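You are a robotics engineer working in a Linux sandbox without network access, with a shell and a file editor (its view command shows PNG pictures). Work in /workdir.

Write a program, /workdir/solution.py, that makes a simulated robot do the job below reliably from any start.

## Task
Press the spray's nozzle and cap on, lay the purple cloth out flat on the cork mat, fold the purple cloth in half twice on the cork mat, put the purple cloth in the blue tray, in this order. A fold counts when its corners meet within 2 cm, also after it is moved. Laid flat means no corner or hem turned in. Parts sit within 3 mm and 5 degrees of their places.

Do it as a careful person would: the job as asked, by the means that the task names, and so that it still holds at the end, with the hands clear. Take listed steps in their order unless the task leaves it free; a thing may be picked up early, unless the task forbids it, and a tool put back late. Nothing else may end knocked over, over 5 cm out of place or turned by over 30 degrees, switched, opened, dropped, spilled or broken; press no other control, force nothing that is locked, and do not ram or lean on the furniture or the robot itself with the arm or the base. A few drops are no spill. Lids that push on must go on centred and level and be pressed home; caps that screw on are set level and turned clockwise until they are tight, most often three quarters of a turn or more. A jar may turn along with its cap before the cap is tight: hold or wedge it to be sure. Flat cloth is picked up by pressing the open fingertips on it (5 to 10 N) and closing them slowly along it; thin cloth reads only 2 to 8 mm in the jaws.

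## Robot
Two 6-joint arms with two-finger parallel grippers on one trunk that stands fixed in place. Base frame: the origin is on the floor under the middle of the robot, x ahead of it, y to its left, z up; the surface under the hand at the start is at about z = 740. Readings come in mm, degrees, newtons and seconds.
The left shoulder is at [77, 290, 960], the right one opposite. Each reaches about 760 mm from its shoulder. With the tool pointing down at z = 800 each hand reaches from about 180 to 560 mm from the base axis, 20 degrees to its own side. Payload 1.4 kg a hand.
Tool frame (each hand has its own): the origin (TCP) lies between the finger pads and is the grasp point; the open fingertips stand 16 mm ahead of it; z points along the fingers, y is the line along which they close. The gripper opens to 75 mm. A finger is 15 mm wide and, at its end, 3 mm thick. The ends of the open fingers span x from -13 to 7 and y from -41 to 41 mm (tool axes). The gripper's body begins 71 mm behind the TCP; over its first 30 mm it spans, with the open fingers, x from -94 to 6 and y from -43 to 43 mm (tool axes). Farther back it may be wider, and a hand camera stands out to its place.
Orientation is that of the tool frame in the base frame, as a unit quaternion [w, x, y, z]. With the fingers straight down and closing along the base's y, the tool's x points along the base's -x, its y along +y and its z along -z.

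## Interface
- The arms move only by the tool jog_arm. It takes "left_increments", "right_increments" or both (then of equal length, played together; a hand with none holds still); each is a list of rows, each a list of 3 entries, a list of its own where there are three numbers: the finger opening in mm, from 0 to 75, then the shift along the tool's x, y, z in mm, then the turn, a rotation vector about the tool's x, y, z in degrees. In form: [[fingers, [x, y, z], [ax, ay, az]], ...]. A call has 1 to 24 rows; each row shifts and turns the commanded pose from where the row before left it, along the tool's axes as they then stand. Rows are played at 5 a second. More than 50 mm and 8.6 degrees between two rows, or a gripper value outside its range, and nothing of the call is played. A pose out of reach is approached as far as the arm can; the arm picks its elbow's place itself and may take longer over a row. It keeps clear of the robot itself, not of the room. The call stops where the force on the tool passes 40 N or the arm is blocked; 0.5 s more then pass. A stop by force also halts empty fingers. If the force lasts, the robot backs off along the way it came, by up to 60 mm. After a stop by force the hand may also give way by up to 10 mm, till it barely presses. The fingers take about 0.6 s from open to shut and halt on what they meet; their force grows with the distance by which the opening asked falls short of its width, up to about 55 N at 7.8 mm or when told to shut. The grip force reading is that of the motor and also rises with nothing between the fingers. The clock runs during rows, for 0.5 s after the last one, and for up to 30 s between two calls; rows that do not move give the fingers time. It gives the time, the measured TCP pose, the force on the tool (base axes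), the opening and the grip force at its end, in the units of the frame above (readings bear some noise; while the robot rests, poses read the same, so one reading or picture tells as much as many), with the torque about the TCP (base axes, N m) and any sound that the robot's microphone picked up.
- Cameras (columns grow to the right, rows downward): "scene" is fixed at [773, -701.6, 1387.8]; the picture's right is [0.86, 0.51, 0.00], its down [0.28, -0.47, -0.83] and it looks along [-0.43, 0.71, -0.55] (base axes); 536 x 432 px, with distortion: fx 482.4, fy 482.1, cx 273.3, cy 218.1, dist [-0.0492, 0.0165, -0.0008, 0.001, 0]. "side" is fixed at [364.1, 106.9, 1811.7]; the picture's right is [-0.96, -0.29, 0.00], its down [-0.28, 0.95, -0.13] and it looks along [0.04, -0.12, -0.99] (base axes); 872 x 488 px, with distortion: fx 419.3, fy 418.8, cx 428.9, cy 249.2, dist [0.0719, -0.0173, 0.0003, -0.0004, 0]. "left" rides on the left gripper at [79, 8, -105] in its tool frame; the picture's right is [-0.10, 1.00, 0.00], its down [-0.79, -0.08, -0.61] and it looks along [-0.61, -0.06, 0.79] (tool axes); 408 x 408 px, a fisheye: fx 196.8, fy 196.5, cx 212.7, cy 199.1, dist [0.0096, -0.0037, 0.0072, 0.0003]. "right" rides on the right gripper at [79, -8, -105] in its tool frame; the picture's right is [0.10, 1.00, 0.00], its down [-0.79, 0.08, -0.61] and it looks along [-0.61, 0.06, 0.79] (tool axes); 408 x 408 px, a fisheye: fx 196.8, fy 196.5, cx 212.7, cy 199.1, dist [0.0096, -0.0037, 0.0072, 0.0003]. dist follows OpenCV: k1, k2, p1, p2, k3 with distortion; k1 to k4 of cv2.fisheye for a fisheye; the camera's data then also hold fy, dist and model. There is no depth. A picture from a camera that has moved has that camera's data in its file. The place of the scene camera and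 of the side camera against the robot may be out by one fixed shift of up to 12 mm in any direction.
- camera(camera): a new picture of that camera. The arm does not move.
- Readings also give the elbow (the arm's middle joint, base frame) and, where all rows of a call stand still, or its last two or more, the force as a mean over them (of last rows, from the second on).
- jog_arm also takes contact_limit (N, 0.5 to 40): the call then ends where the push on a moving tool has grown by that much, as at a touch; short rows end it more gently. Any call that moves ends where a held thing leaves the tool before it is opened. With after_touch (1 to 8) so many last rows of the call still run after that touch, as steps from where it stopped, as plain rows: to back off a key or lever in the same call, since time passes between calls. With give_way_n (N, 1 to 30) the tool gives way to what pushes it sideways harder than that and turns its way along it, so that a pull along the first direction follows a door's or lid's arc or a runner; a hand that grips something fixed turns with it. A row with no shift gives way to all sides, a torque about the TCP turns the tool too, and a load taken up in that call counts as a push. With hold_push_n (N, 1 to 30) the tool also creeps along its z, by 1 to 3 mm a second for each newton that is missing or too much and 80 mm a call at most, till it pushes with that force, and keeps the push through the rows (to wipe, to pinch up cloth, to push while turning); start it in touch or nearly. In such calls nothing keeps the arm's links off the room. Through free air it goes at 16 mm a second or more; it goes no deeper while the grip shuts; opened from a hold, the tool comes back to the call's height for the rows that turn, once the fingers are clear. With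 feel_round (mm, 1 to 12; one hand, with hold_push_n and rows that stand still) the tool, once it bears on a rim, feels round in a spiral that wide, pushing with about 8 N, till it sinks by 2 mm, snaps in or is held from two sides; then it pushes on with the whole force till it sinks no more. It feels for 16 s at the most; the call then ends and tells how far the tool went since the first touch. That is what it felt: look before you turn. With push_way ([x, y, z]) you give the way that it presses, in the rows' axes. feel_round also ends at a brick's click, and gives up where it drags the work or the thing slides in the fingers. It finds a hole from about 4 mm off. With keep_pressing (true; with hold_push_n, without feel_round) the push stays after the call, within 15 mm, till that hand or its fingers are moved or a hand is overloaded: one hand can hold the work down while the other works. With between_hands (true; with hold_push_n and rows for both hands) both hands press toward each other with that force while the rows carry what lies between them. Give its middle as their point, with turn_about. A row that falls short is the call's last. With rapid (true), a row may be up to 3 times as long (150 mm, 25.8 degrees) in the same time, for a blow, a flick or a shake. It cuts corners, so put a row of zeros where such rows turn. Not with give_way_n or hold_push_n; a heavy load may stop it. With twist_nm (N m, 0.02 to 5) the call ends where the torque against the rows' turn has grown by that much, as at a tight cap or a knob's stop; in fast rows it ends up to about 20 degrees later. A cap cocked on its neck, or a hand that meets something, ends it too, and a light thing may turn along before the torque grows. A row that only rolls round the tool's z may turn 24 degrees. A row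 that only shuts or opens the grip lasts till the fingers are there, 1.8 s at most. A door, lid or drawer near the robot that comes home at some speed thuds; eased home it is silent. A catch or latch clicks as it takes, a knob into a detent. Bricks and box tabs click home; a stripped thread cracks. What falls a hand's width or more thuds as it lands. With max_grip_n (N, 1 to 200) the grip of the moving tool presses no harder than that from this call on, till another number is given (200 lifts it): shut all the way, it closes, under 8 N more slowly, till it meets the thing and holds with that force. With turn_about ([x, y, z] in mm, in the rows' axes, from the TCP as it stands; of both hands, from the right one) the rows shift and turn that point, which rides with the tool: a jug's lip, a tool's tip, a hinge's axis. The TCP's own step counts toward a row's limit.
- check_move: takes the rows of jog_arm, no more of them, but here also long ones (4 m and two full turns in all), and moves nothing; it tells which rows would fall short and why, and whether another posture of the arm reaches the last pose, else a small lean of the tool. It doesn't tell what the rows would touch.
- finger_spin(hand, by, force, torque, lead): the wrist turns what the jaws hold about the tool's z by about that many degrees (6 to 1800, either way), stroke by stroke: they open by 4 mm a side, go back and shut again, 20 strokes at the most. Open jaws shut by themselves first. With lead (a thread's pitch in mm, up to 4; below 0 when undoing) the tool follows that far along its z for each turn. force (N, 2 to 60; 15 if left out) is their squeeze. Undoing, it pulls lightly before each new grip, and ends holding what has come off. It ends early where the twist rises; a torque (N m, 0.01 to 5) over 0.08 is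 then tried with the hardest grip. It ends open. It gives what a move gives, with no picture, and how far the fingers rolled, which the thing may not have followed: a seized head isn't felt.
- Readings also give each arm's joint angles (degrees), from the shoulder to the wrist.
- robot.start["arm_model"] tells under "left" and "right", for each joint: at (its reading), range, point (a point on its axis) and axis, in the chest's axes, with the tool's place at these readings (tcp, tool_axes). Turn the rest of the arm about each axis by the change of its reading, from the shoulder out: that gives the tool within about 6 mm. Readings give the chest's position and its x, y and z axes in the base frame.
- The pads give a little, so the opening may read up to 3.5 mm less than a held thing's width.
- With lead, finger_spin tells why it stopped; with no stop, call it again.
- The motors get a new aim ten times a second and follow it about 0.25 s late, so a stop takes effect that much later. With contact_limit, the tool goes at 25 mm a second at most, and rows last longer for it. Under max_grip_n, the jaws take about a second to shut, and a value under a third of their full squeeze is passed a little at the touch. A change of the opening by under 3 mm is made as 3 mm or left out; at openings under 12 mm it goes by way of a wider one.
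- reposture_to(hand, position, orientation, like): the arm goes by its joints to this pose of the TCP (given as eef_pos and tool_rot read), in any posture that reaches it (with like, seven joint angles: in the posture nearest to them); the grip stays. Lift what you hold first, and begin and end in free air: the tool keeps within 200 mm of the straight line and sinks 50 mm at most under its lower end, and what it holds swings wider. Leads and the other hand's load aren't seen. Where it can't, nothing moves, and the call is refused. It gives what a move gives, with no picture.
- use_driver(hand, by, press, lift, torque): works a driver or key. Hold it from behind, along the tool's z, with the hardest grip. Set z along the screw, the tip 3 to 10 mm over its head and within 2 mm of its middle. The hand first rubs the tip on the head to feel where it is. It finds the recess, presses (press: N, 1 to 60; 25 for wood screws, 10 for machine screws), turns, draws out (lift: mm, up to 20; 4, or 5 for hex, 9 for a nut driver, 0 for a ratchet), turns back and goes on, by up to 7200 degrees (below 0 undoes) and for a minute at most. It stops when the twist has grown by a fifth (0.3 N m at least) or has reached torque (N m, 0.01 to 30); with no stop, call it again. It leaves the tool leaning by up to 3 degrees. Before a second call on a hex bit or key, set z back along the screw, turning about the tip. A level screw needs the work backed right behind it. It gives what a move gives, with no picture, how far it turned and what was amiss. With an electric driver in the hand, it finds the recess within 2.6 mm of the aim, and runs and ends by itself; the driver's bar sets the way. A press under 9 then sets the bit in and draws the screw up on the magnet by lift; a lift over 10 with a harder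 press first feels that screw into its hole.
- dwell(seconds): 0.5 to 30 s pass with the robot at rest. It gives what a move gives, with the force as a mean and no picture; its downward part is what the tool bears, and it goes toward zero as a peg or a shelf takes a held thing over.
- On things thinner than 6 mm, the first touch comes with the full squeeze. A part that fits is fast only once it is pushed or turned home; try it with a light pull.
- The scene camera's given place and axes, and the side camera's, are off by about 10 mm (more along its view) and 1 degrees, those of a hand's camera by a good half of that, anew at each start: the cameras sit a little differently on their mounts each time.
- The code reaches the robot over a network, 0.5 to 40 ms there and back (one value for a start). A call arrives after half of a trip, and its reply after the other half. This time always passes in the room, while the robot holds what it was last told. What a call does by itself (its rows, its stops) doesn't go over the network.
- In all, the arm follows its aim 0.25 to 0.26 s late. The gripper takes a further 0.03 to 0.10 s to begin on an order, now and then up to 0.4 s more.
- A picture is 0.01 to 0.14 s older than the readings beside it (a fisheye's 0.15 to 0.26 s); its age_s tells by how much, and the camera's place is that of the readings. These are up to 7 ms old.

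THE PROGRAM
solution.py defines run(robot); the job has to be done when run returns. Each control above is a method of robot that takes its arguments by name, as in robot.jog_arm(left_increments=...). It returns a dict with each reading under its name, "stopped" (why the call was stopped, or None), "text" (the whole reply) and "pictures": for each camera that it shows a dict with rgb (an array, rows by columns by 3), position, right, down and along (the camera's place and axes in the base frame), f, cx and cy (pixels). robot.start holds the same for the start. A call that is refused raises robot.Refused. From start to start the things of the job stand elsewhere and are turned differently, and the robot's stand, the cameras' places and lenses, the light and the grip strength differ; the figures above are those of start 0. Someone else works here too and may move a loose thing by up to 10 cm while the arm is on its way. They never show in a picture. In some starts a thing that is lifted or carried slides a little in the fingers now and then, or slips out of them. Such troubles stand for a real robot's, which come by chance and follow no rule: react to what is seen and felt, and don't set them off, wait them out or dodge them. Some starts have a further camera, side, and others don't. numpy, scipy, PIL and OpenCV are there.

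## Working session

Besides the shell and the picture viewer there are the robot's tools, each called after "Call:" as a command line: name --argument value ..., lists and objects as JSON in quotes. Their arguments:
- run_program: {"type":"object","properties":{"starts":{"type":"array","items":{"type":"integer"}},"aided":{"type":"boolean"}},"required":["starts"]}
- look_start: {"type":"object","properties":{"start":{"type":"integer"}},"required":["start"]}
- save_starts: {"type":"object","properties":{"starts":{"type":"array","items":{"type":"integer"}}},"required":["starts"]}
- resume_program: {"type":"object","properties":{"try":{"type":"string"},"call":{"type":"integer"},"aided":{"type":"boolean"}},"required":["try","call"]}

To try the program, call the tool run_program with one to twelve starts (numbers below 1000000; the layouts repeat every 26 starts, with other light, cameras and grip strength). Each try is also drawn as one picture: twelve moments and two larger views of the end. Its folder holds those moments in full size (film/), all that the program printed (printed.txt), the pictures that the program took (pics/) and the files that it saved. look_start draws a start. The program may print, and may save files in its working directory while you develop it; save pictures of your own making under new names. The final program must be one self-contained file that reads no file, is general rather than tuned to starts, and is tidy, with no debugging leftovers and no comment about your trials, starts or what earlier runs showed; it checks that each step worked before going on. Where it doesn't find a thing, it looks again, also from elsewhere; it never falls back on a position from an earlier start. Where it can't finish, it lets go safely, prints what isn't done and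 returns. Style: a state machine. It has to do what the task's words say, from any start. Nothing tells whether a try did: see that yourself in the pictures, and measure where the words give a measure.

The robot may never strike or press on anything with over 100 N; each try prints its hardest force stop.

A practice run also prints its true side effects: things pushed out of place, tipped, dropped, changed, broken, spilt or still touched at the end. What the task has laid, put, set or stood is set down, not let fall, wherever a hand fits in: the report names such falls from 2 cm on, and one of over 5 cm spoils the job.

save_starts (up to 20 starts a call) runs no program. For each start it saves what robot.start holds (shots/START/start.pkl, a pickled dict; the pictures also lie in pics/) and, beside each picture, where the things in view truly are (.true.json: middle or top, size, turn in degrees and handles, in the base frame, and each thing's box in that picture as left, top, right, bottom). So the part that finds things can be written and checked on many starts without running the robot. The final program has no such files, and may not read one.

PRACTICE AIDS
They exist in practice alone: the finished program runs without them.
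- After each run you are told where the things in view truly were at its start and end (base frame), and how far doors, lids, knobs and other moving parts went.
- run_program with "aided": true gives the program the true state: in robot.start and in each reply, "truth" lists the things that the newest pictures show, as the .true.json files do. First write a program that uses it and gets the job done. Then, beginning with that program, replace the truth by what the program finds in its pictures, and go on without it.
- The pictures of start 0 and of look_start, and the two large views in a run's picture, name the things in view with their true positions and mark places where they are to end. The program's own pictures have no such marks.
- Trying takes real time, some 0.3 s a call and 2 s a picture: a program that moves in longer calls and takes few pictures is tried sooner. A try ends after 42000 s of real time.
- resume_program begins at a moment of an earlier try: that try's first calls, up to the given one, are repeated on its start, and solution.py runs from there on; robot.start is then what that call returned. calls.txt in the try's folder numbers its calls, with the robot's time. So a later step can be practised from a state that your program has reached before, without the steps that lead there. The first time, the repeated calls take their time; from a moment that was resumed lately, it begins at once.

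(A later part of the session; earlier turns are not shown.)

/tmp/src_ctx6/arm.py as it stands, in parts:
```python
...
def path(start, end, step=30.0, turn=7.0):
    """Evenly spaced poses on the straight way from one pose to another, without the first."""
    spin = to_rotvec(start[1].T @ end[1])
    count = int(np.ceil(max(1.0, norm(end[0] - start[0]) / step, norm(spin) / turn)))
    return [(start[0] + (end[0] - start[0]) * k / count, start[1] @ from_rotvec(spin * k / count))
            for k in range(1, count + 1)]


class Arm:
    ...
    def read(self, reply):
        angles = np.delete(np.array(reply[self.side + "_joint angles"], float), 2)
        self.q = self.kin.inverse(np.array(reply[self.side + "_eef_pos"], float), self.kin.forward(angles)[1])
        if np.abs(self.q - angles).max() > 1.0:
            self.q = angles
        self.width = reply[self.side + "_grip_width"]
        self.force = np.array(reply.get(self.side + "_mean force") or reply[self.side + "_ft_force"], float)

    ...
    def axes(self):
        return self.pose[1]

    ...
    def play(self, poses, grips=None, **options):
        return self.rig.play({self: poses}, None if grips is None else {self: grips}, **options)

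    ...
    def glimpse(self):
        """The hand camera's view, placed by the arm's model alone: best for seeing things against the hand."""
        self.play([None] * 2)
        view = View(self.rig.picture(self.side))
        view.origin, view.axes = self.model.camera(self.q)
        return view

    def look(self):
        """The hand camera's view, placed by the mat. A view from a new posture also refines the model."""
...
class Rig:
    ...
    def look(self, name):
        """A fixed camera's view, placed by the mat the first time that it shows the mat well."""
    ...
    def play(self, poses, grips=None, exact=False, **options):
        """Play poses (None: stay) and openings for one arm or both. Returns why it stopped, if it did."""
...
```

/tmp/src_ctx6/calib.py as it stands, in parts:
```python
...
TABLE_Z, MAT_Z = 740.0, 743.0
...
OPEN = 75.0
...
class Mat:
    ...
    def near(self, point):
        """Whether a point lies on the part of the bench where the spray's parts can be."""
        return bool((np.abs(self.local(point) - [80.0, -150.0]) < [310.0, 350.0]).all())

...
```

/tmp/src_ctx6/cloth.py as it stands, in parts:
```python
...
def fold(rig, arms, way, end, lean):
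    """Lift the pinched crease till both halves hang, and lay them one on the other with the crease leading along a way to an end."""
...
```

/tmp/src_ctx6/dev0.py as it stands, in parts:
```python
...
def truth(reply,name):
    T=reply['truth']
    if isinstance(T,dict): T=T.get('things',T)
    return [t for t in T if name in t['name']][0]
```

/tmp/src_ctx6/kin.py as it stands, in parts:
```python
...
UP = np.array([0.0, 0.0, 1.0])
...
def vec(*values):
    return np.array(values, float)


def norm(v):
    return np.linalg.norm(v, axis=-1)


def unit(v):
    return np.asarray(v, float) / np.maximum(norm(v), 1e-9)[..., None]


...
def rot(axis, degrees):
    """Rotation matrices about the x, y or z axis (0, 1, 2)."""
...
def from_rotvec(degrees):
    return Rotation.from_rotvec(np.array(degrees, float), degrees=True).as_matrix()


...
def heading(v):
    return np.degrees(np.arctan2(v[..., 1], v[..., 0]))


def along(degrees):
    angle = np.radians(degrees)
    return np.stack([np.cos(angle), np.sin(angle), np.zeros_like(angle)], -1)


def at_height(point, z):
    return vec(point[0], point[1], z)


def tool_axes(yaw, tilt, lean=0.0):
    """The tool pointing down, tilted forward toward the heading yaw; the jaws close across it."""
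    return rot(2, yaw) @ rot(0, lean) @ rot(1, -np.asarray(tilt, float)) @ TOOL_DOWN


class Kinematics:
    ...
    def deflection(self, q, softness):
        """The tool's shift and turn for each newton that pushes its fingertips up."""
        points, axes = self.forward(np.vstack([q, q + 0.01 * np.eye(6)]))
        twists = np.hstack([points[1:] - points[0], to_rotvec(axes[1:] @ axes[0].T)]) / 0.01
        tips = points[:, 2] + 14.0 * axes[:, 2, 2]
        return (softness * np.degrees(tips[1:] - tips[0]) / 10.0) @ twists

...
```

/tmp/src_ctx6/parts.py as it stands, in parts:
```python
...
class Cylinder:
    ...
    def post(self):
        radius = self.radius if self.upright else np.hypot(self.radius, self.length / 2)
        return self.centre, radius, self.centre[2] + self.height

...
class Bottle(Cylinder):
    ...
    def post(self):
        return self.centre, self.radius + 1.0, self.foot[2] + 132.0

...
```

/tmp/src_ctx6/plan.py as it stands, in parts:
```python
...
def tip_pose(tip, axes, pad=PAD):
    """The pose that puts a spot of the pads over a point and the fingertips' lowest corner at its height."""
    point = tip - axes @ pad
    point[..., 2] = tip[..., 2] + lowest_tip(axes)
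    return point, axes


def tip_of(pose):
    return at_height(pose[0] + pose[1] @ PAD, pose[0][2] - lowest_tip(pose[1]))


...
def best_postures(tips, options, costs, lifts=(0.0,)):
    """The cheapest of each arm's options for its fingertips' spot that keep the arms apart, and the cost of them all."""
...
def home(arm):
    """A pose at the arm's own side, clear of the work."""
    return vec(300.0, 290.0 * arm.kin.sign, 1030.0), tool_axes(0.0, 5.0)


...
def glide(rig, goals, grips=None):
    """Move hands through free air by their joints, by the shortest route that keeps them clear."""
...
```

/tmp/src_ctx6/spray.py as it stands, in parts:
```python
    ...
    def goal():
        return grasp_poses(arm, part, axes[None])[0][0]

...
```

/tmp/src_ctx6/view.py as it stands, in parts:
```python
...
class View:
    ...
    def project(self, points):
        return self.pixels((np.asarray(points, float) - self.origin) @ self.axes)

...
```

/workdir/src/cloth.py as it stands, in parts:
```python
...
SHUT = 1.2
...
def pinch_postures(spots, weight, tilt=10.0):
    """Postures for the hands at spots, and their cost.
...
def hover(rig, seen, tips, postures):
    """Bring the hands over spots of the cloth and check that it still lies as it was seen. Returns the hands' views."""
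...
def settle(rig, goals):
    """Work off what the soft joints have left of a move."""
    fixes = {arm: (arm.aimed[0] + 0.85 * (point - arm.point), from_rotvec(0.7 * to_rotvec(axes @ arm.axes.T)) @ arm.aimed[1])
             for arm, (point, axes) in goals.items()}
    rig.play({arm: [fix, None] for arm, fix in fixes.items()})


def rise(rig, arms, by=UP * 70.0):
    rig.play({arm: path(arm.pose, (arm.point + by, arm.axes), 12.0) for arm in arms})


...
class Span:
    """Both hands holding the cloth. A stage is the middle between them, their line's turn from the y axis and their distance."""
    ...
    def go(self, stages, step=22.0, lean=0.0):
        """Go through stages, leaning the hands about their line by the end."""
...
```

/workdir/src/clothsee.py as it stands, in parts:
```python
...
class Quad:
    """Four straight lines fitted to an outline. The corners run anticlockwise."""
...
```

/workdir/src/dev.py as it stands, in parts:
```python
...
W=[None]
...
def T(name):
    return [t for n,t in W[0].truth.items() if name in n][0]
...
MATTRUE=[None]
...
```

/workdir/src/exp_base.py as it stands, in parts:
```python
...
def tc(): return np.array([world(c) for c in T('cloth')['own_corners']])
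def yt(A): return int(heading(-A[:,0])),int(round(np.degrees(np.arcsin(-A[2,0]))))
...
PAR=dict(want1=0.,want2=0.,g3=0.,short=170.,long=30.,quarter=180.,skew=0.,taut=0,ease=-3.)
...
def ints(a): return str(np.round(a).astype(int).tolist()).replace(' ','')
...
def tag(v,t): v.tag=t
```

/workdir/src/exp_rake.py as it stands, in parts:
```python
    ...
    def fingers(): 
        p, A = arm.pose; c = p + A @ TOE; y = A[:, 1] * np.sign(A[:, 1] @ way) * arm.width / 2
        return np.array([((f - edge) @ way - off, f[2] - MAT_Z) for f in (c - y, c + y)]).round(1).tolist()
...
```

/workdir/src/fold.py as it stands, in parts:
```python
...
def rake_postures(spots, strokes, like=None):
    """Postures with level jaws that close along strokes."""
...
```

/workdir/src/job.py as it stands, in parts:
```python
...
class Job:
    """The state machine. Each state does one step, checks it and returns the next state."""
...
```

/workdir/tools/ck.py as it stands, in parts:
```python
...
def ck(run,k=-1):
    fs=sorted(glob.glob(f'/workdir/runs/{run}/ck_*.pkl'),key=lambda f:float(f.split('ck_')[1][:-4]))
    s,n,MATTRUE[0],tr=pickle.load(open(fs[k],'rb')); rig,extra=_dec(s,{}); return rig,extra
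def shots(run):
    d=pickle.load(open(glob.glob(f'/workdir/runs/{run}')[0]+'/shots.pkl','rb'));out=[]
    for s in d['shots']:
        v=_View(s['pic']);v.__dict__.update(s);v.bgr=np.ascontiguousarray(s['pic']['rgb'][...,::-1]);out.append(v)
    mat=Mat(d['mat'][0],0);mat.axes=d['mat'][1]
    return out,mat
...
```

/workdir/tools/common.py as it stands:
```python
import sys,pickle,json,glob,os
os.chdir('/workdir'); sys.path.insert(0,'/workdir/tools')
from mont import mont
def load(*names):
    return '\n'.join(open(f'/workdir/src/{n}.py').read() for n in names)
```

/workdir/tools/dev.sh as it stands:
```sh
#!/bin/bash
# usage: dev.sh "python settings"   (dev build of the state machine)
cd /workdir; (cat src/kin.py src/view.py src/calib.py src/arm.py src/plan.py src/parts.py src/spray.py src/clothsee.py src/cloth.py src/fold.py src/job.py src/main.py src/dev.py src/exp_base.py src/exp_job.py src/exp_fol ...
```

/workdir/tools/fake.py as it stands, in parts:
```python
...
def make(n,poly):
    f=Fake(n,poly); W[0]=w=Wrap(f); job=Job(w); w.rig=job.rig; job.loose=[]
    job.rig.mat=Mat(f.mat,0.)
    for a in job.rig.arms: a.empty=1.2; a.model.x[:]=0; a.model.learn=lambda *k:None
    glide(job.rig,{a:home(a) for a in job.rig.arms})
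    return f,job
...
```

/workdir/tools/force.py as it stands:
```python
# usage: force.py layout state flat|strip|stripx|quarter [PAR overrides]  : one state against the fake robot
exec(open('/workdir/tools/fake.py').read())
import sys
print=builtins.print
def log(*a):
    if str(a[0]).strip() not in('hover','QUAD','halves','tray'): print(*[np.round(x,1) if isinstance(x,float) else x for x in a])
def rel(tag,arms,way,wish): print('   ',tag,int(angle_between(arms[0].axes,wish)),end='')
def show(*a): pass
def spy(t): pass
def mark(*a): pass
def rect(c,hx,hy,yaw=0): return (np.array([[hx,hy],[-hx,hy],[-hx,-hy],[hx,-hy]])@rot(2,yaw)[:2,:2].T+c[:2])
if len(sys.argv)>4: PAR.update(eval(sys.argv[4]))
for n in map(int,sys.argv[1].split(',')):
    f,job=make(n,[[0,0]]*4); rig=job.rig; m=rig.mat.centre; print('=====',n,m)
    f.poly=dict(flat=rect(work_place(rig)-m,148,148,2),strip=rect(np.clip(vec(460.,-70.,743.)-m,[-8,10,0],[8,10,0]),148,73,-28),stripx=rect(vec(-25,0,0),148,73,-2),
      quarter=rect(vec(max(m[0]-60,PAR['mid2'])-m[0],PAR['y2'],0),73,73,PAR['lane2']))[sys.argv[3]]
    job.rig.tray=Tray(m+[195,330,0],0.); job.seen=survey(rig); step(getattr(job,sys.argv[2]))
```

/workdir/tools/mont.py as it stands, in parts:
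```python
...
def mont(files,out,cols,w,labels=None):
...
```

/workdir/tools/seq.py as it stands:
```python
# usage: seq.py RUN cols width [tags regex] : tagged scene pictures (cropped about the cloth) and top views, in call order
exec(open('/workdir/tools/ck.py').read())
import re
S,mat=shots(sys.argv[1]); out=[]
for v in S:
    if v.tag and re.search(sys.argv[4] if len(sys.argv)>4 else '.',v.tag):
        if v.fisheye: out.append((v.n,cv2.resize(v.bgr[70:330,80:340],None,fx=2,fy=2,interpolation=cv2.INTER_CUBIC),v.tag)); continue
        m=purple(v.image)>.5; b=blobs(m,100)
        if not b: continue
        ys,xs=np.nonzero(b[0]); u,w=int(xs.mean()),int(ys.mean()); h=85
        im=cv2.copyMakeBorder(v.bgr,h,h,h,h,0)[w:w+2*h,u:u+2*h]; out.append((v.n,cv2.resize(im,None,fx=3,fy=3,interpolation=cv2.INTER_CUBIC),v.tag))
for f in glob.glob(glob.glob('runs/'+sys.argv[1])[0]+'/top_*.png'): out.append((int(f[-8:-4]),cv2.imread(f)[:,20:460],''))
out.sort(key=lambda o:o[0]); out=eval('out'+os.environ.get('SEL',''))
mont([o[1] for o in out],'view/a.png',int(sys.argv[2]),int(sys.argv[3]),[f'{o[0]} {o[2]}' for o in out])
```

View /workdir/view/a.png

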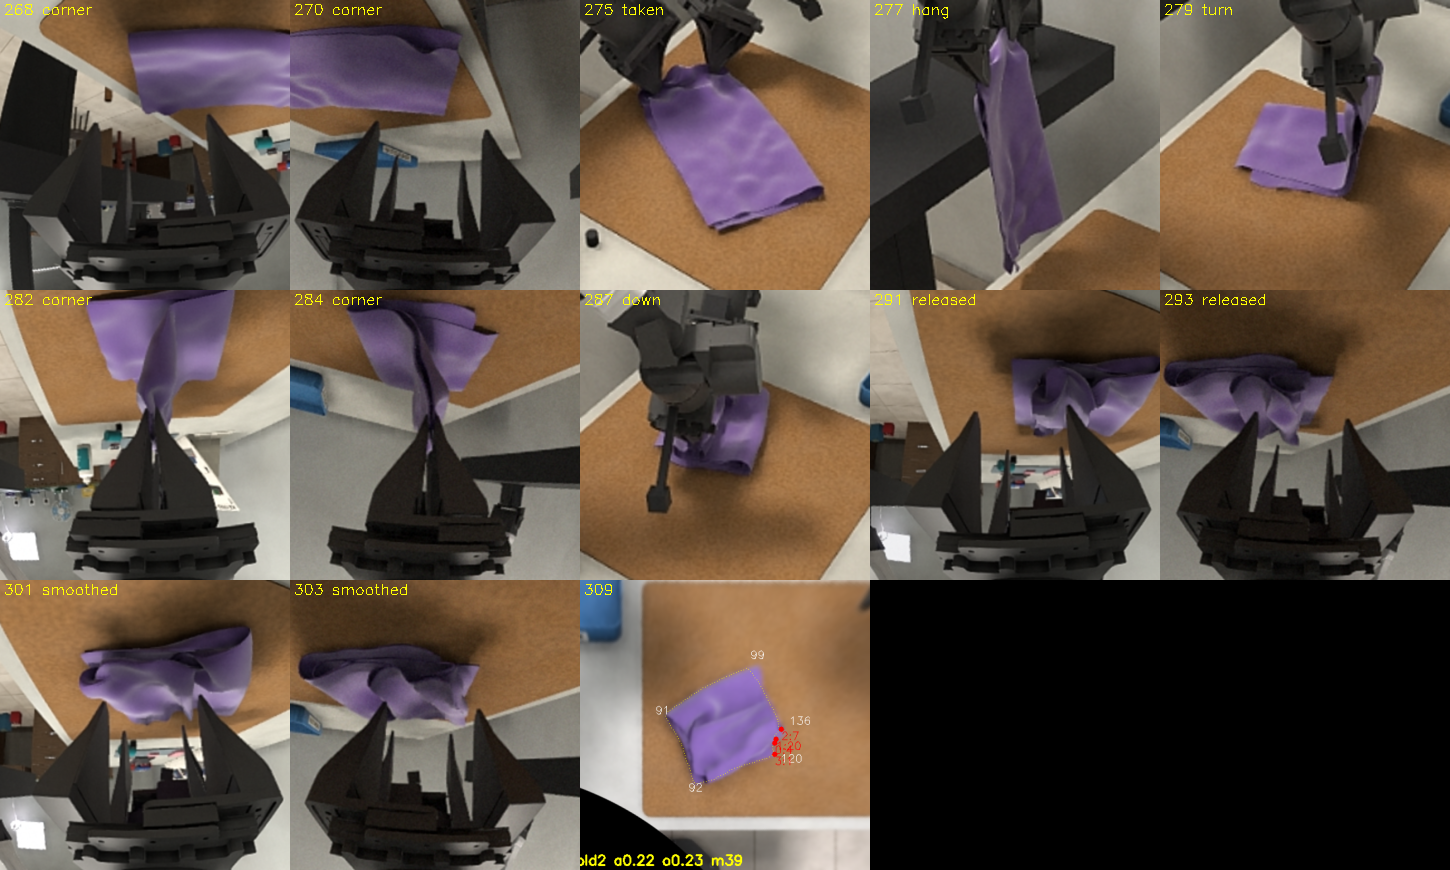

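```bash
cd /workdir
cat > tools/zoom.py <<'E'
# usage: zoom.py 'RUN:tagregex' ... : hand views cropped round the nearest true corners
exec(open('/workdir/tools/ck.py').read())
import re
out=[];lab=[];H=int(os.environ.get('H',50))
for a in sys.argv[1:]:
    run,rx=a.split(':'); S,mat=shots(run)
    for v in S:
        if v.tag and re.search(rx,v.tag) and v.fisheye:
            t=[t for n,t in v.truth.items() if 'cloth' in n][0]; C=mat.centre+(np.array(t['own_corners'],float)-v.truth['cork mat']['top'])@mat.axes.T
            uv=v.project(C); k=norm(uv-[212,170]).argmin(); near=norm(C-C[k])<50
            if norm(uv[k]-[212,170])>130 or (os.environ.get('PAIR') and near.sum()<2): continue
            u,w=np.int32(uv[near].mean(0)); K=360/(2*H)
            im=cv2.resize(cv2.copyMakeBorder(v.bgr,H,H,H,H,0)[w:w+2*H,u:u+2*H],None,fx=K,fy=K,interpolation=cv2.INTER_CUBIC)
            im=np.clip(im*1.5,0,255).astype(np.uint8)
            for i in np.flatnonzero(near): cv2.circle(im,tuple(np.int32((uv[i]-[u-H,w-H]+.5)*K).tolist()),3,(0,255,255),1)
            out.append(im); lab.append(f'{run[:3]} {v.n} {v.tag} d{int(norm(C[k]-v.origin))}')
out=eval('out'+os.environ.get('SEL',''));lab=eval('lab'+os.environ.get('SEL',''))
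mont(out,'view/a.png',4,360,lab)
E
PAIR=1 tools/py tools/zoom.py '057_start3:corner|released|smoothed' '058_start3:released|smoothed' '03[67]_start*:close'; ls -d runs/03[5-9]* runs/04* | tr '\n' ' '
```

```text
runs/035_start4 runs/037_start0 runs/037_start10 runs/037_start13 runs/037_start18 runs/037_start2 runs/037_start3 runs/037_start6 runs/037_start9 runs/038_start18 runs/039_start9 runs/040_start18 runs/041_start9 runs/042_start6 runs/043_start6 runs/044_start6 runs/045_start6 runs/046_start6 runs/047_start6 runs/048_start0 runs/048_start1 runs/048_start10 runs/048_start13 runs/048_start18 runs/048_start2 runs/048_start3 runs/048_start5 runs/048_start6 runs/048_start9 runs/049_start6 
```

View /workdir/view/a.png

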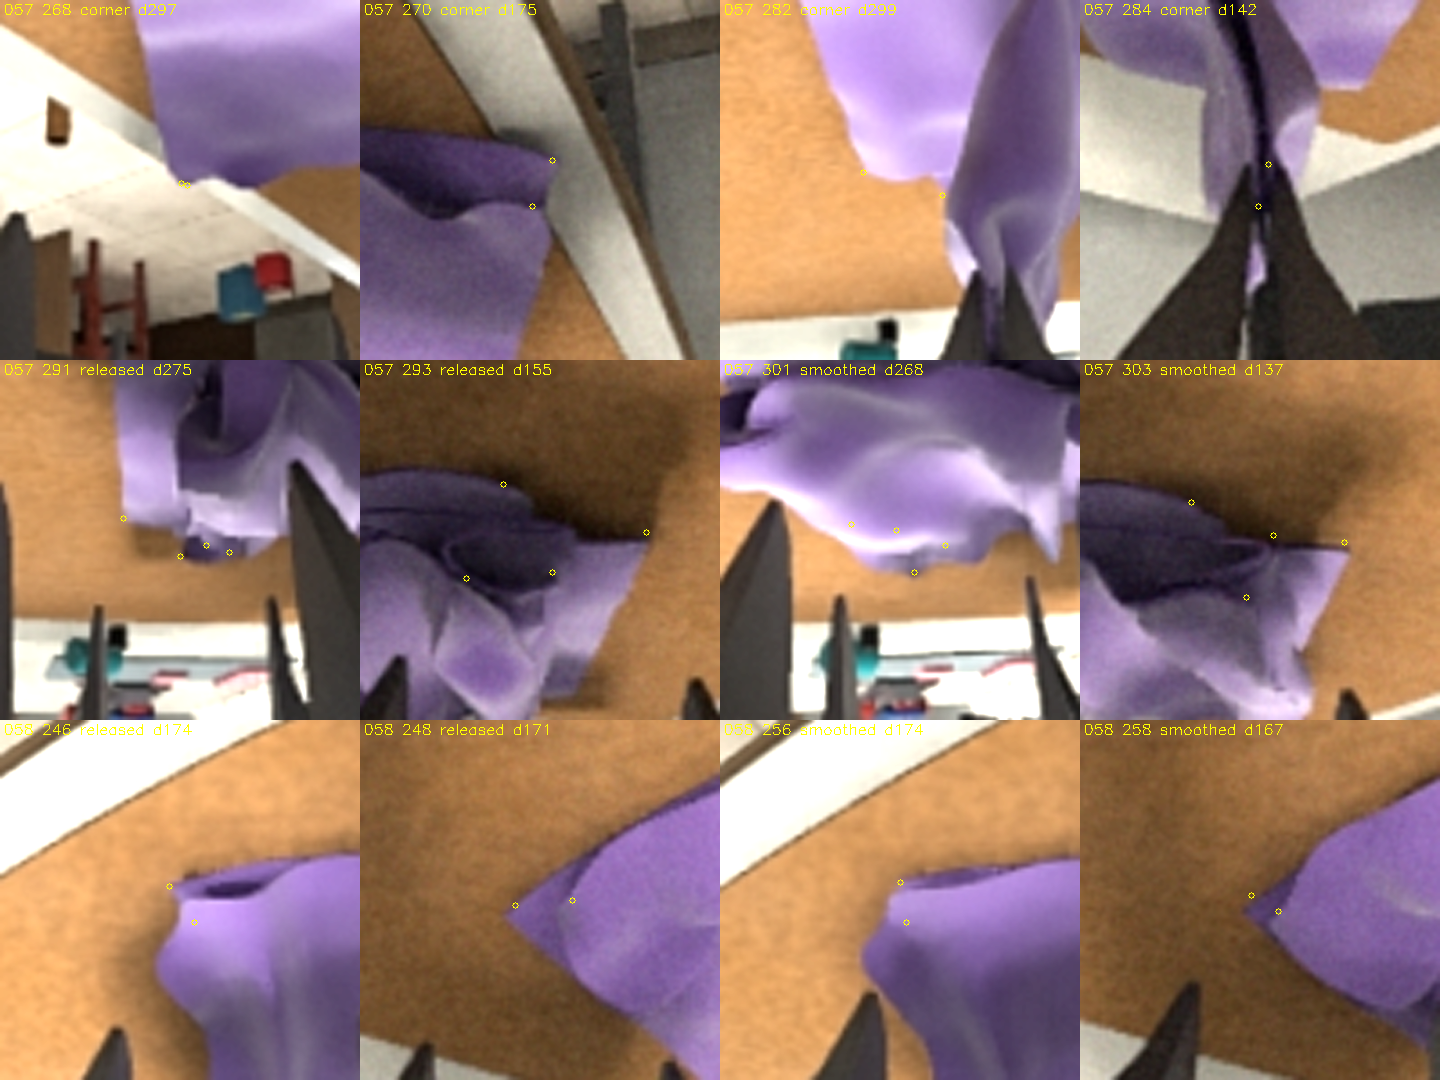

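```bash
cd /workdir
cat > src/exp_lift2.py <<'E'

def slide(rig, spots, ways, postures, openings, push, height=2.0, hov=16.0, count=8):
    def command(arm, goal, force):
        give = arm.kin.deflection(arm.q, arm.LINK_GIVE + arm.MOTOR_GIVE) * -force
        (point, axes), (aim, aim_axes) = hovers[arm], arm.aimed
        return goal[0] + aim - point + give[:3], from_rotvec(give[3:]) @ aim_axes @ axes.T @ goal[1]
    first, steps = openings[0], np.linspace(*openings, count + 1)[1:]
    hovers = {arm: tip_pose(spots[arm] + UP * hov, postures[arm]) for arm in spots}
    rig.play({arm: path(arm.aimed, hovers[arm], 15.0) + [None] for arm in spots}, dict.fromkeys(spots, [first]))
    for _ in range(2 if count else 1): settle(rig, hovers)
    rows = [(first, height + 5, 0.), (first, height, 0.), (first, height, push / 2)] + [(first, height, push)] * 3 + [(o, height, push) for o in steps]
    rig.play({arm: [command(arm, tip_pose(spots[arm] + UP * r[1], postures[arm]), r[2]) for r in rows] + [None] * 2 for arm in spots},
             dict.fromkeys(spots, [r[0] for r in rows]), exact=True, max_grip_n=200.0)
def state(tag, centre, way, out):
    if MATTRUE[0] is None: return
    rig = W[0].rig; rig.look('scene').tag = tag; C = tc(); d = np.column_stack([(C - centre) @ way, (C - centre) @ out, C[:, 2] - MAT_Z])
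    log('   ', tag, 'w', [a.width for a in rig.arms], [yt(a.axes) for a in rig.arms], 'top', T('cloth')['top_z'] - 743, ints(d))
def fold_second(self):
    rig, left, right = self.rig, self.left, self.right
    quad = Quad(self.seen); longer = quad.sides.argmax() % 2
    way = unit(quad.ways[longer] - quad.ways[longer + 2]); way *= np.sign(way[0]); out = np.cross(way, UP)
    half = quad.sides[[1 - longer, 3 - longer]].mean() / 2; centre = quad.centre; ways = dict.fromkeys(rig.arms, way)
    state('begin', centre, way, out)
    if PAR['pat']:
        for k, s in enumerate((-112., -38., 38., 112.)):
            spot = {left: centre - out * (half - PAR['patin']) + way * s}; post = rake_postures(spot, {left: way})
            if k == 0: glide(rig, {left: tip_pose(spot[left] + UP * 80, post[left]), right: home(right)}, {left: [38.]})
            slide(rig, spot, ways, post, (38., 38.), PAR['pat'], hov=24., count=0); rise(rig, [left], UP * 28.)
        state('patted', centre, way, out)
    tips = {left: centre - out * (half - PAR['inL']), right: centre + out * (half - PAR['inR'])}
    postures = rake_postures(tips, ways)
    hover(rig, self.seen, tips, postures)
    if PAR['mode'] == 'both':
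        slide(rig, tips, ways, postures, (PAR['o'], SHUT), 8.)
    else:
        slide(rig, {left: tips[left]}, ways, postures, (PAR['o'], SHUT), 8.)
        if PAR['lift']: rise(rig, [left], UP * PAR['lift'])
        state('left', centre, way, out); tag(right.glimpse(), 'tunnel')
        slide(rig, {right: tips[right]}, ways, postures, (PAR['o'], SHUT), PAR['pushR'], PAR['hR'], 24.)
    state('pinched', centre, way, out)
    for a in rig.arms: tag(a.glimpse(), 'pinched')
    lane = along(PAR['lane2']); side = np.cross(lane, UP)
    end = vec(PAR['end2'], rig.mat.centre[1] + PAR['y2'], MAT_Z)
    span = Span(rig); first = span.first; width = first[4]
    def stage(back, z): return vec(*(end - lane * back + UP * z), heading(lane), width)
    def mid(): return at_height(tip_of(left.pose) + tip_of(right.pose), 2 * MAT_Z) / 2
    span.go([first + vec(0, 0, 70., 0, 0), first + vec(0, 0, 165., 0, 0), stage(270., 165.)], 18., PAR['lean'])
    span.axes = {a: rot(1, -PAR['lean']) @ x for a, x in span.axes.items()}
    state('hang', mid(), lane, side)
    span.go([stage(245., 122.), stage(110., 92.)], 14.); state('drag', mid(), lane, side)
    span.go([stage(35., 28.), stage(0., 10.)], 14.); state('laid', mid(), lane, side)
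    rig.play(dict.fromkeys(rig.arms, [None] * 3), dict.fromkeys(rig.arms, [8.0, 16.0, 24.0]))
    rise(rig, rig.arms, UP * 50.0 + lane * 25.0); state('left alone', end, lane, side)
    return self.check_second
Job.fold_second = fold_second
PAR.update(pat=10., patin=7., inL=20., inR=20., mode='left', lift=0., o=70., pushR=8., hR=2., end2=530., y2=70., lean=-15.)
E
EXTRA=src/exp_lift2.py tools/dev.sh "NOSPRAY=1;NOREC=1;TMAX=520;STOP=('open_strip','open_square','stow_cloth');PAR.update(short=190,quarter=220);Job.on_mat=lambda s,p:True;TAG='j';VARIANTS=[dict(),dict(pat=0,mode='both')]";  tools/py tools/force.py 1,2,3 fold_second strip 2>&1 | tail -30| cut -c1-200
```

```text
===== 1 [538. -70. 743.]
   postures [(-118, 15)] 17
   postures [(-118, 15)] 2102
FAILED fold_second the cloth's corners are out of reach
===== 2 [388. -20. 743.]
   postures [(-118, 15)] 16
   postures [(-118, 15)] 17
   postures [(-118, 15)] 17
   postures [(-118, 15)] 2102
FAILED fold_second the cloth's corners are out of reach
===== 3 [488. -20. 743.]
   postures [(-118, 15)] 18
   postures [(-118, 15)] 18
   postures [(-118, 15)] 2103
FAILED fold_second the cloth's corners are out of reach
```

```bash
cd /workdir; cat > /tmp/map.py <<'E'
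exec(open('/workdir/tools/fake.py').read())
print=builtins.print
def log(*a): pass
f,job=make(3,[[0,0]]*4); rig=job.rig; rig.tray=None
def cost(c,h,sep):
    way=along(h); out=np.cross(way,UP); tips={rig.left:c-out*sep/2,rig.right:c+out*sep/2}
    tilts=np.arange(-35.,56.,2.5); opt=np.vstack([tool_axes(np.full_like(tilts,h+t),tilts) for t in(-90.,90.)])
    return best_postures(tips,dict.fromkeys(tips,opt),dict.fromkeys(tips,np.zeros(len(opt))),(0.,60.))[1]
for y in (-60,0,60):
    print('y',y)
    for h in (-60,-45,-30,-15,0,15,30,45,60):
        print('  h',h,[min(int(cost(vec(x,y,743.),float(h),106.)),999) for x in range(340,600,30)])
print(list(range(340,600,30)))
E
tools/py /tmp/map.py
```

```text
y -60
  h -60 [999, 101, 107, 999, 999, 999, 999, 999, 999]
  h -45 [0, 0, 0, 153, 999, 999, 999, 999, 999]
  h -30 [0, 0, 0, 0, 999, 999, 999, 999, 999]
  h -15 [0, 0, 0, 0, 0, 0, 999, 999, 999]
  h 0 [0, 0, 0, 0, 0, 0, 0, 0, 999]
  h 15 [0, 0, 0, 0, 0, 0, 0, 999, 999]
  h 30 [0, 0, 0, 0, 0, 1, 999, 999, 999]
  h 45 [0, 0, 0, 7, 58, 105, 999, 999, 999]
  h 60 [120, 23, 29, 109, 999, 999, 999, 999, 999]
y 0
  h -60 [144, 66, 92, 171, 999, 999, 999, 999, 999]
  h -45 [0, 0, 0, 3, 90, 999, 999, 999, 999]
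  h -30 [0, 0, 0, 0, 0, 999, 999, 999, 999]
  h -15 [0, 0, 0, 0, 0, 0, 10, 999, 999]
  h 0 [0, 0, 0, 0, 0, 0, 0, 0, 7]
  h 15 [0, 0, 0, 0, 0, 0, 10, 999, 999]
  h 30 [0, 0, 0, 0, 0, 999, 999, 999, 999]
  h 45 [0, 0, 0, 3, 90, 999, 999, 999, 999]
  h 60 [144, 66, 92, 171, 999, 999, 999, 999, 999]
y 60
  h -60 [120, 23, 29, 109, 999, 999, 999, 999, 999]
  h -45 [0, 0, 0, 7, 58, 105, 999, 999, 999]
  h -30 [0, 0, 0, 0, 0, 1, 999, 999, 999]
  h -15 [0, 0, 0, 0, 0, 0, 0, 999, 999]
  h 0 [0, 0, 0, 0, 0, 0, 0, 0, 999]
  h 15 [0, 0, 0, 0, 0, 0, 999, 999, 999]
  h 30 [0, 0, 0, 0, 999, 999, 999, 999, 999]
  h 45 [0, 0, 0, 153, 999, 999, 999, 999, 999]
  h 60 [999, 101, 107, 999, 999, 999, 999, 999, 999]
[340, 370, 400, 430, 460, 490, 520, 550, 580]
```

```bash
cd /workdir; python3 - <<'E'
s=open('src/exp_lift2.py').read()
a=s.index("        for k, s in enumerate((-112"); b=s.index("        state('patted'")
s=s[:a]+'''        for k, s in enumerate(np.linspace(-132., 132., 8)):
            spot = {left: centre - out * (half - PAR['patin']) + way * s}; post = pinch_postures({left: (spot[left], out)}, .3)[0]
            if k == 0: glide(rig, {left: tip_pose(spot[left] + UP * 80, post[left]), right: home(right)}, {left: [4.]})
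            slide(rig, spot, ways, post, (4., 4.), PAR['pat'], hov=26., count=0); rise(rig, [left], UP * 28.)
        left.fingers(OPEN)
'''+s[b:]
open('src/exp_lift2.py','w').write(s)
E
sed -i 's/strip=rect(np.clip(vec(460.,-70.,743.)-m,\[-8,10,0\],\[8,10,0\]),148,73,-28)/strip=rect(np.clip(vec(460.,-70.,743.)-m,[-8,10,0],[8,10,0]),148,73,-28),s52=rect(vec(452.,-27.,743.)-m,148,73,-28)/' tools/force.py
EXTRA=src/exp_lift2.py tools/dev.sh "NOSPRAY=1;NOREC=1;TMAX=520;STOP=('open_strip','open_square','stow_cloth');PAR.update(short=190,quarter=220,lane2=5.,y2=30.);Job.on_mat=lambda s,p:True;TAG='j';VARIANTS=[dict(),dict(pat=0,mode='both')]";  tools/py tools/force.py 3 fold_second s52 2>&1 | tail -30| cut -c1-200
```

```text
===== 3 [488. -20. 743.]
   postures [(-118, 38), (61, 38)] 48
   FAKE out of reach right [551.1 -58.  799.1] -2.6
>> fold_second -> check_second cpu 3.1
```

Call:
resume_program --try "052_start3" --call 259 --aided true

```text
start 3: the program ran to its end; ended at 434 s after 41 calls; force stops 0; side effects: none; picture: runs/059_start3/film.png
truly, at the start (base frame, mm): screen spray bottle middle [352.0, -407.0, 797.0], turned -98.0 degrees; black spray nozzle middle [435.0, -234.0, 748.0], turned -66.0 degrees; teal spray cap middle [425.0, -281.0, 753.0], turned -25.0 degrees; purple cloth middle [435.0, 336.0, 760.0], its own corners [[512.0, 374.0, 743.0], [502.0, 288.0, 742.0], [373.0, 289.0, 741.0], [401.0, 379.0, 793.0]], 24% lying open; cork mat top [488.0, -20.0, 743.0], turned -90.0 degrees; blue tray top [683.0, 310.0, 744.0], turned -90.0 degrees; new display middle [441.0, -406.0, 755.0], turned -90.0 degrees; cracked display middle [508.0, -557.0, 775.0], turned -90.0 degrees; blue keypad cover middle [508.0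, -583.0, 777.0], turned -90.0 degrees; small parts board middle [513.0, -406.0, 746.0], turned -90.0 degrees
truly, at the end (base frame, mm): screen spray bottle middle [352.0, -407.0, 797.0], turned -98.0 degrees; black spray nozzle middle [435.0, -234.0, 748.0], turned -66.0 degrees; teal spray cap middle [425.0, -281.0, 753.0], turned -25.0 degrees; purple cloth middle [456.0, -18.0, 746.0], its own corners [[293.0, -10.0, 748.0], [302.0, -3.0, 754.0], [542.0, -149.0, 746.0], [551.0, -150.0, 749.0]], 51% lying open; cork mat top [488.0, -20.0, 743.0], turned -90.0 degrees; blue tray top [683.0, 310.0, 744.0], turned -90.0 degrees; new display middle [441.0, -406.0, 755.0], turned -90.0 degrees; blue tray middle [683.0, 310.0, 755.0], turned -90.0 degrees; small parts board middle [513.0, -406.0, 746.0], turned -90.0 degrees; cracked display middle [508.0, -557.0, 775.0], turned -90.0 degrees; blue keypad cover middle [508.0, -583.0, 777.0], turned -90.0 degrees
```

Call:
resume_program --try "052_start3" --call 259 --aided true

```text
start 3: the program ran to its end; ended at 387 s after 6 calls; force stops 0; side effects: none; picture: runs/060_start3/film.png
truly, at the start (base frame, mm): screen spray bottle middle [352.0, -407.0, 797.0], turned -98.0 degrees; black spray nozzle middle [435.0, -234.0, 748.0], turned -66.0 degrees; teal spray cap middle [425.0, -281.0, 753.0], turned -25.0 degrees; purple cloth middle [435.0, 336.0, 760.0], its own corners [[512.0, 374.0, 743.0], [502.0, 288.0, 742.0], [373.0, 289.0, 741.0], [401.0, 379.0, 793.0]], 24% lying open; cork mat top [488.0, -20.0, 743.0], turned -90.0 degrees; blue tray top [683.0, 310.0, 744.0], turned -90.0 degrees; new display middle [441.0, -406.0, 755.0], turned -90.0 degrees; cracked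 display middle [508.0, -557.0, 775.0], turned -90.0 degrees; blue keypad cover middle [508.0, -583.0, 777.0], turned -90.0 degrees; small parts board middle [513.0, -406.0, 746.0], turned -90.0 degrees
truly, at the end (base frame, mm): screen spray bottle middle [352.0, -407.0, 797.0], turned -98.0 degrees; black spray nozzle middle [435.0, -234.0, 748.0], turned -66.0 degrees; teal spray cap middle [425.0, -281.0, 753.0], turned -25.0 degrees; purple cloth middle [455.0, -19.0, 747.0], its own corners [[294.0, -12.0, 750.0], [302.0, -4.0, 756.0], [535.0, -151.0, 753.0], [551.0, -149.0, 750.0]], 50% lying open; cork mat top [488.0, -20.0, 743.0], turned -90.0 degrees; blue tray top [683.0, 310.0, 744.0], turned -90.0 degrees; new display middle [441.0, -406.0, 755.0], turned -90.0 degrees; small parts board middle [513.0, -406.0, 746.0], turned -90.0 degrees; blue tray middle [683.0, 310.0, 755.0], turned -90.0 degrees
```

```bash
cd /workdir; for r in 059 060; do grep -vE "hover|STATE|postures" runs/${r}_start3/dev.txt | cut -c1-250 | head -50; done; tools/py tools/seq.py 059_start3 6 240 'begin|patted|left|tunnel|pinched|hang|drag|laid'; cp view/a.png /tmp/a1.png;  tools/py tools/seq.py 060_start3 6 240 'begin|patted|left|tunnel|pinched|hang|drag|laid'; python3 -c "
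import cv2,numpy as np
cv2.imwrite('view/a.png',np.vstack([cv2.imread('/tmp/a1.png'),cv2.imread('view/a.png')]))"
```

```text
[259] VARIANT {}
[265]     begin w [75.0, 74.8] [(-24, 22), (24, 22)] top 17.0 [[-146,75,7],[-143,64,13],[132,76,10],[145,66,7]]
[300]     patted w [75.0, 74.8] [(-30, 44), (0, 5)] top 15.0 [[-148,73,5],[-143,63,11],[137,70,3],[146,67,6]]
[300] FAILED the cloth's corners are out of reach
[300] END 434.3 {'finding the mat': 1, 'finding the tray': 1, 'laying the cloth flat': 6}
[259] VARIANT {'pat': 0, 'mode': 'both'}
[265]     begin w [75.0, 74.8] [(-24, 22), (24, 22)] top 17.0 [[-146,75,7],[-143,64,13],[132,76,10],[145,66,7]]
[265] FAILED the cloth's corners are out of reach
[265] END 386.8 {'finding the mat': 1, 'finding the tray': 1, 'laying the cloth flat': 6}
```

View /workdir/view/a.png

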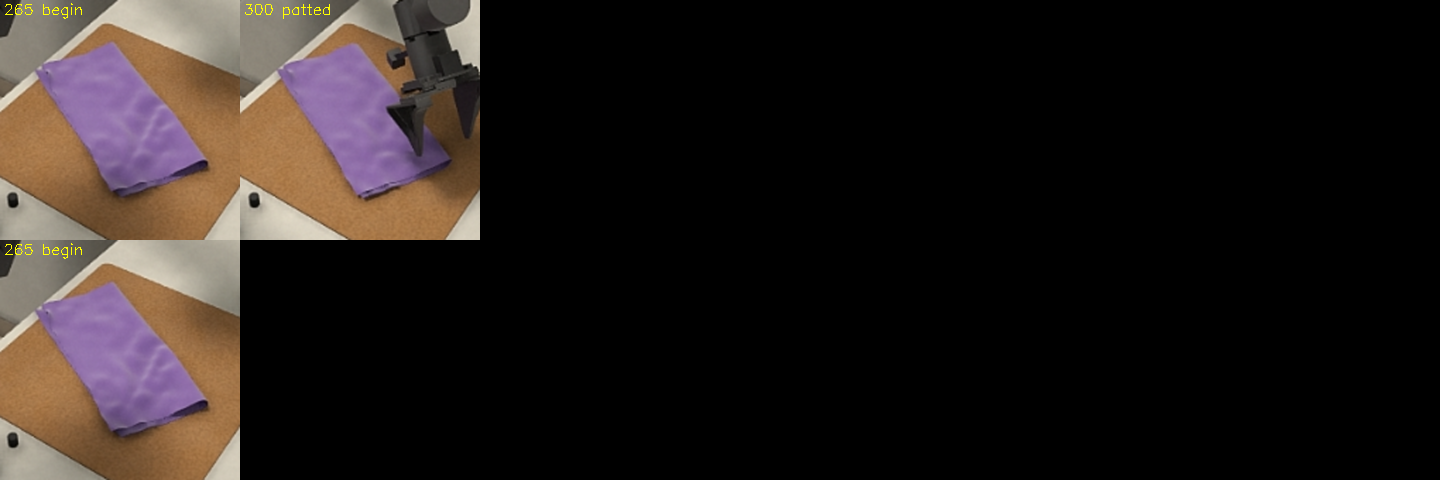

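```bash
cd /workdir; for r in runs/048_start*; do awk -v r=$r '/MISS1/{m=$0} /STATE fold_second/{p=1; print r, m} p&&/E2|lay |MISS2|DRAW/{print substr($0,1,170)} /MISS2/{p=0}' $r/dev.txt; done | head -90
```

```text
runs/048_start10 [274]    MISS1 [[0,1],[3,2]] ['[1,-1,3]', '[-18,-2,3]']
[275] DRAW fold2 {'skew': 0.0, 'want2': 4.0}
[296]    E2 0 -2.0 w 2.6 (-1, 29)
[305]    E2 1 -2.0 w 2.6 (0, 30)
[308]     lay 9 along [30,16,5,-14] out [68,66,79,71] z [64,46,50,65] w [2.6]
[311]     lay 1 along [-48,-80,-82,-75] out [70,64,70,56] z [1,1,5,12] w [2.6]
[314]     lay 0 along [-108,-133,-133,-119] out [63,51,55,42] z [1,1,10,16] w [2.6]
[321]    MISS2 fold2 max 28 first ['[6,27,0]', '[-16,9,6]'] second ['[-18,-17,14]', '[4,1,8]']
runs/048_start13 [243]    MISS1 [[0,3],[1,2]] ['[9,-2,4]', '[-6,8,14]']
[244] DRAW fold2 {'skew': 16.0, 'want2': 4.0}
[265]    E2 0 -1.0 w 2.9 (-1, 30)
[274]    E2 1 -17.5 w 2.6 (-1, 30)
[280]    E2 2 -13.0 w 3.2 (-2, 30)
[286]    E2 3 -13.0 w 3.2 (-2, 30)
[289]     lay 26 along [20,-30,-32,10] out [78,70,55,64] z [66,66,29,56] w [3.2]
[292]     lay 0 along [-44,-72,-101,-64] out [66,60,49,59] z [1,11,2,1] w [3.2]
[295]     lay 1 along [-102,-109,-146,-113] out [62,53,40,54] z [1,23,1,1] w [3.8]
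[302]    MISS2 fold2 max 48 first ['[4,13,0]', '[4,38,21]'] second ['[-5,-10,21]', '[-5,-35,0]']
runs/048_start13 [593]    MISS1 [[1,0],[2,3]] ['[-6,-6,5]', '[-2,-7,0]']
[594] DRAW fold2 {'skew': 8.0, 'want2': 4.0}
[615]    E2 0 12.0 w 2.6 (-1, 30)
[624]    E2 1 14.5 w 2.6 (-1, 30)
[630]    E2 2 16.5 w 2.6 (-1, 30)
[636]    E2 3 17.5 w 2.9 (-1, 30)
[640]     lay 26 along [14,18,-26,-10] out [51,34,79,75] z [30,58,73,67] w [2.9]
[643]     lay 0 along [-103,-64,-76,-74] out [59,34,62,60] z [1,1,2,1] w [2.9]
[646]     lay 0 along [-144,-114,-117,-117] out [53,50,61,59] z [1,1,9,9] w [2.9]
runs/048_start18 [584]    MISS1 [[3,2],[0,1]] ['[-17,-6,5]', '[-6,-8,-9]']
[585] DRAW fold2 {'skew': 0.0, 'want2': 4.0}
[606]    E2 0 13.5 w 2.6 (-1, 30)
[615]    E2 1 16.5 w 2.6 (-1, 30)
[621]    E2 2 8.0 w 3.0 (-1, 30)
[627]    E2 3 7.5 w 2.5 (-1, 30)
[630]     lay 1 along [-23,-21,16,11] out [60,56,64,46] z [61,58,23,55] w [2.5]
[633]     lay 0 along [-77,-72,-98,-58] out [60,55,70,45] z [16,16,7,1] w [2.5]
[636]     lay 0 along [-115,-110,-149,-112] out [50,45,56,41] z [18,16,7,1] w [2.5]
runs/048_start3 [258]    MISS1 [[0,1],[3,2]] ['[-3,3,2]', '[7,-3,4]']
[259] DRAW fold2 {'skew': 16.0, 'want2': 4.0}
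[280]    E2 0 -6.5 w 3.4 (0, 30)
[289]    E2 1 -5.0 w 3.4 (1, 30)
[295]    E2 2 -5.5 w 4.2 (0, 30)
[301]    E2 3 -0.5 w 4.2 (0, 30)
[304]     lay 20 along [15,7,-7,-6] out [64,62,58,62] z [54,50,59,60] w [3.9]
[307]     lay 0 along [-44,-57,-58,-56] out [70,70,70,74] z [1,2,5,8] w [3.9]
[310]     lay 1 along [-101,-112,-109,-107] out [68,64,65,70] z [2,4,11,13] w [4.2]
[317]    MISS2 fold2 max 13 first ['[0,12,-2]', '[4,3,2]'] second ['[4,-6,11]', '[0,3,7]']
runs/048_start5 [278]    MISS1 [[0,1],[3,2]] ['[4,0,2]', '[11,-4,6]']
[279] DRAW fold2 {'skew': 0.0, 'want2': 4.0}
[300]    E2 0 -8.5 w 3.3 (-2, 30)
[309]    E2 1 -14.0 w 3.3 (-2, 30)
[315]    E2 2 -12.0 w 3.3 (-2, 30)
[321]    E2 3 -6.0 w 3.7 (-2, 30)
[324]     lay 9 along [22,20,-15,-21] out [83,68,68,76] z [69,63,73,66] w [3.7]
[327]     lay 0 along [-46,-56,-67,-83] out [73,44,55,54] z [7,1,21,20] w [3.7]
[330]     lay 1 along [-101,-107,-97,-111] out [65,35,41,38] z [7,1,22,31] w [3.7]
[337]    MISS2 fold2 max 36 first ['[27,13,6]', '[1,-15,9]'] second ['[-23,-16,24]', '[3,12,21]']
```

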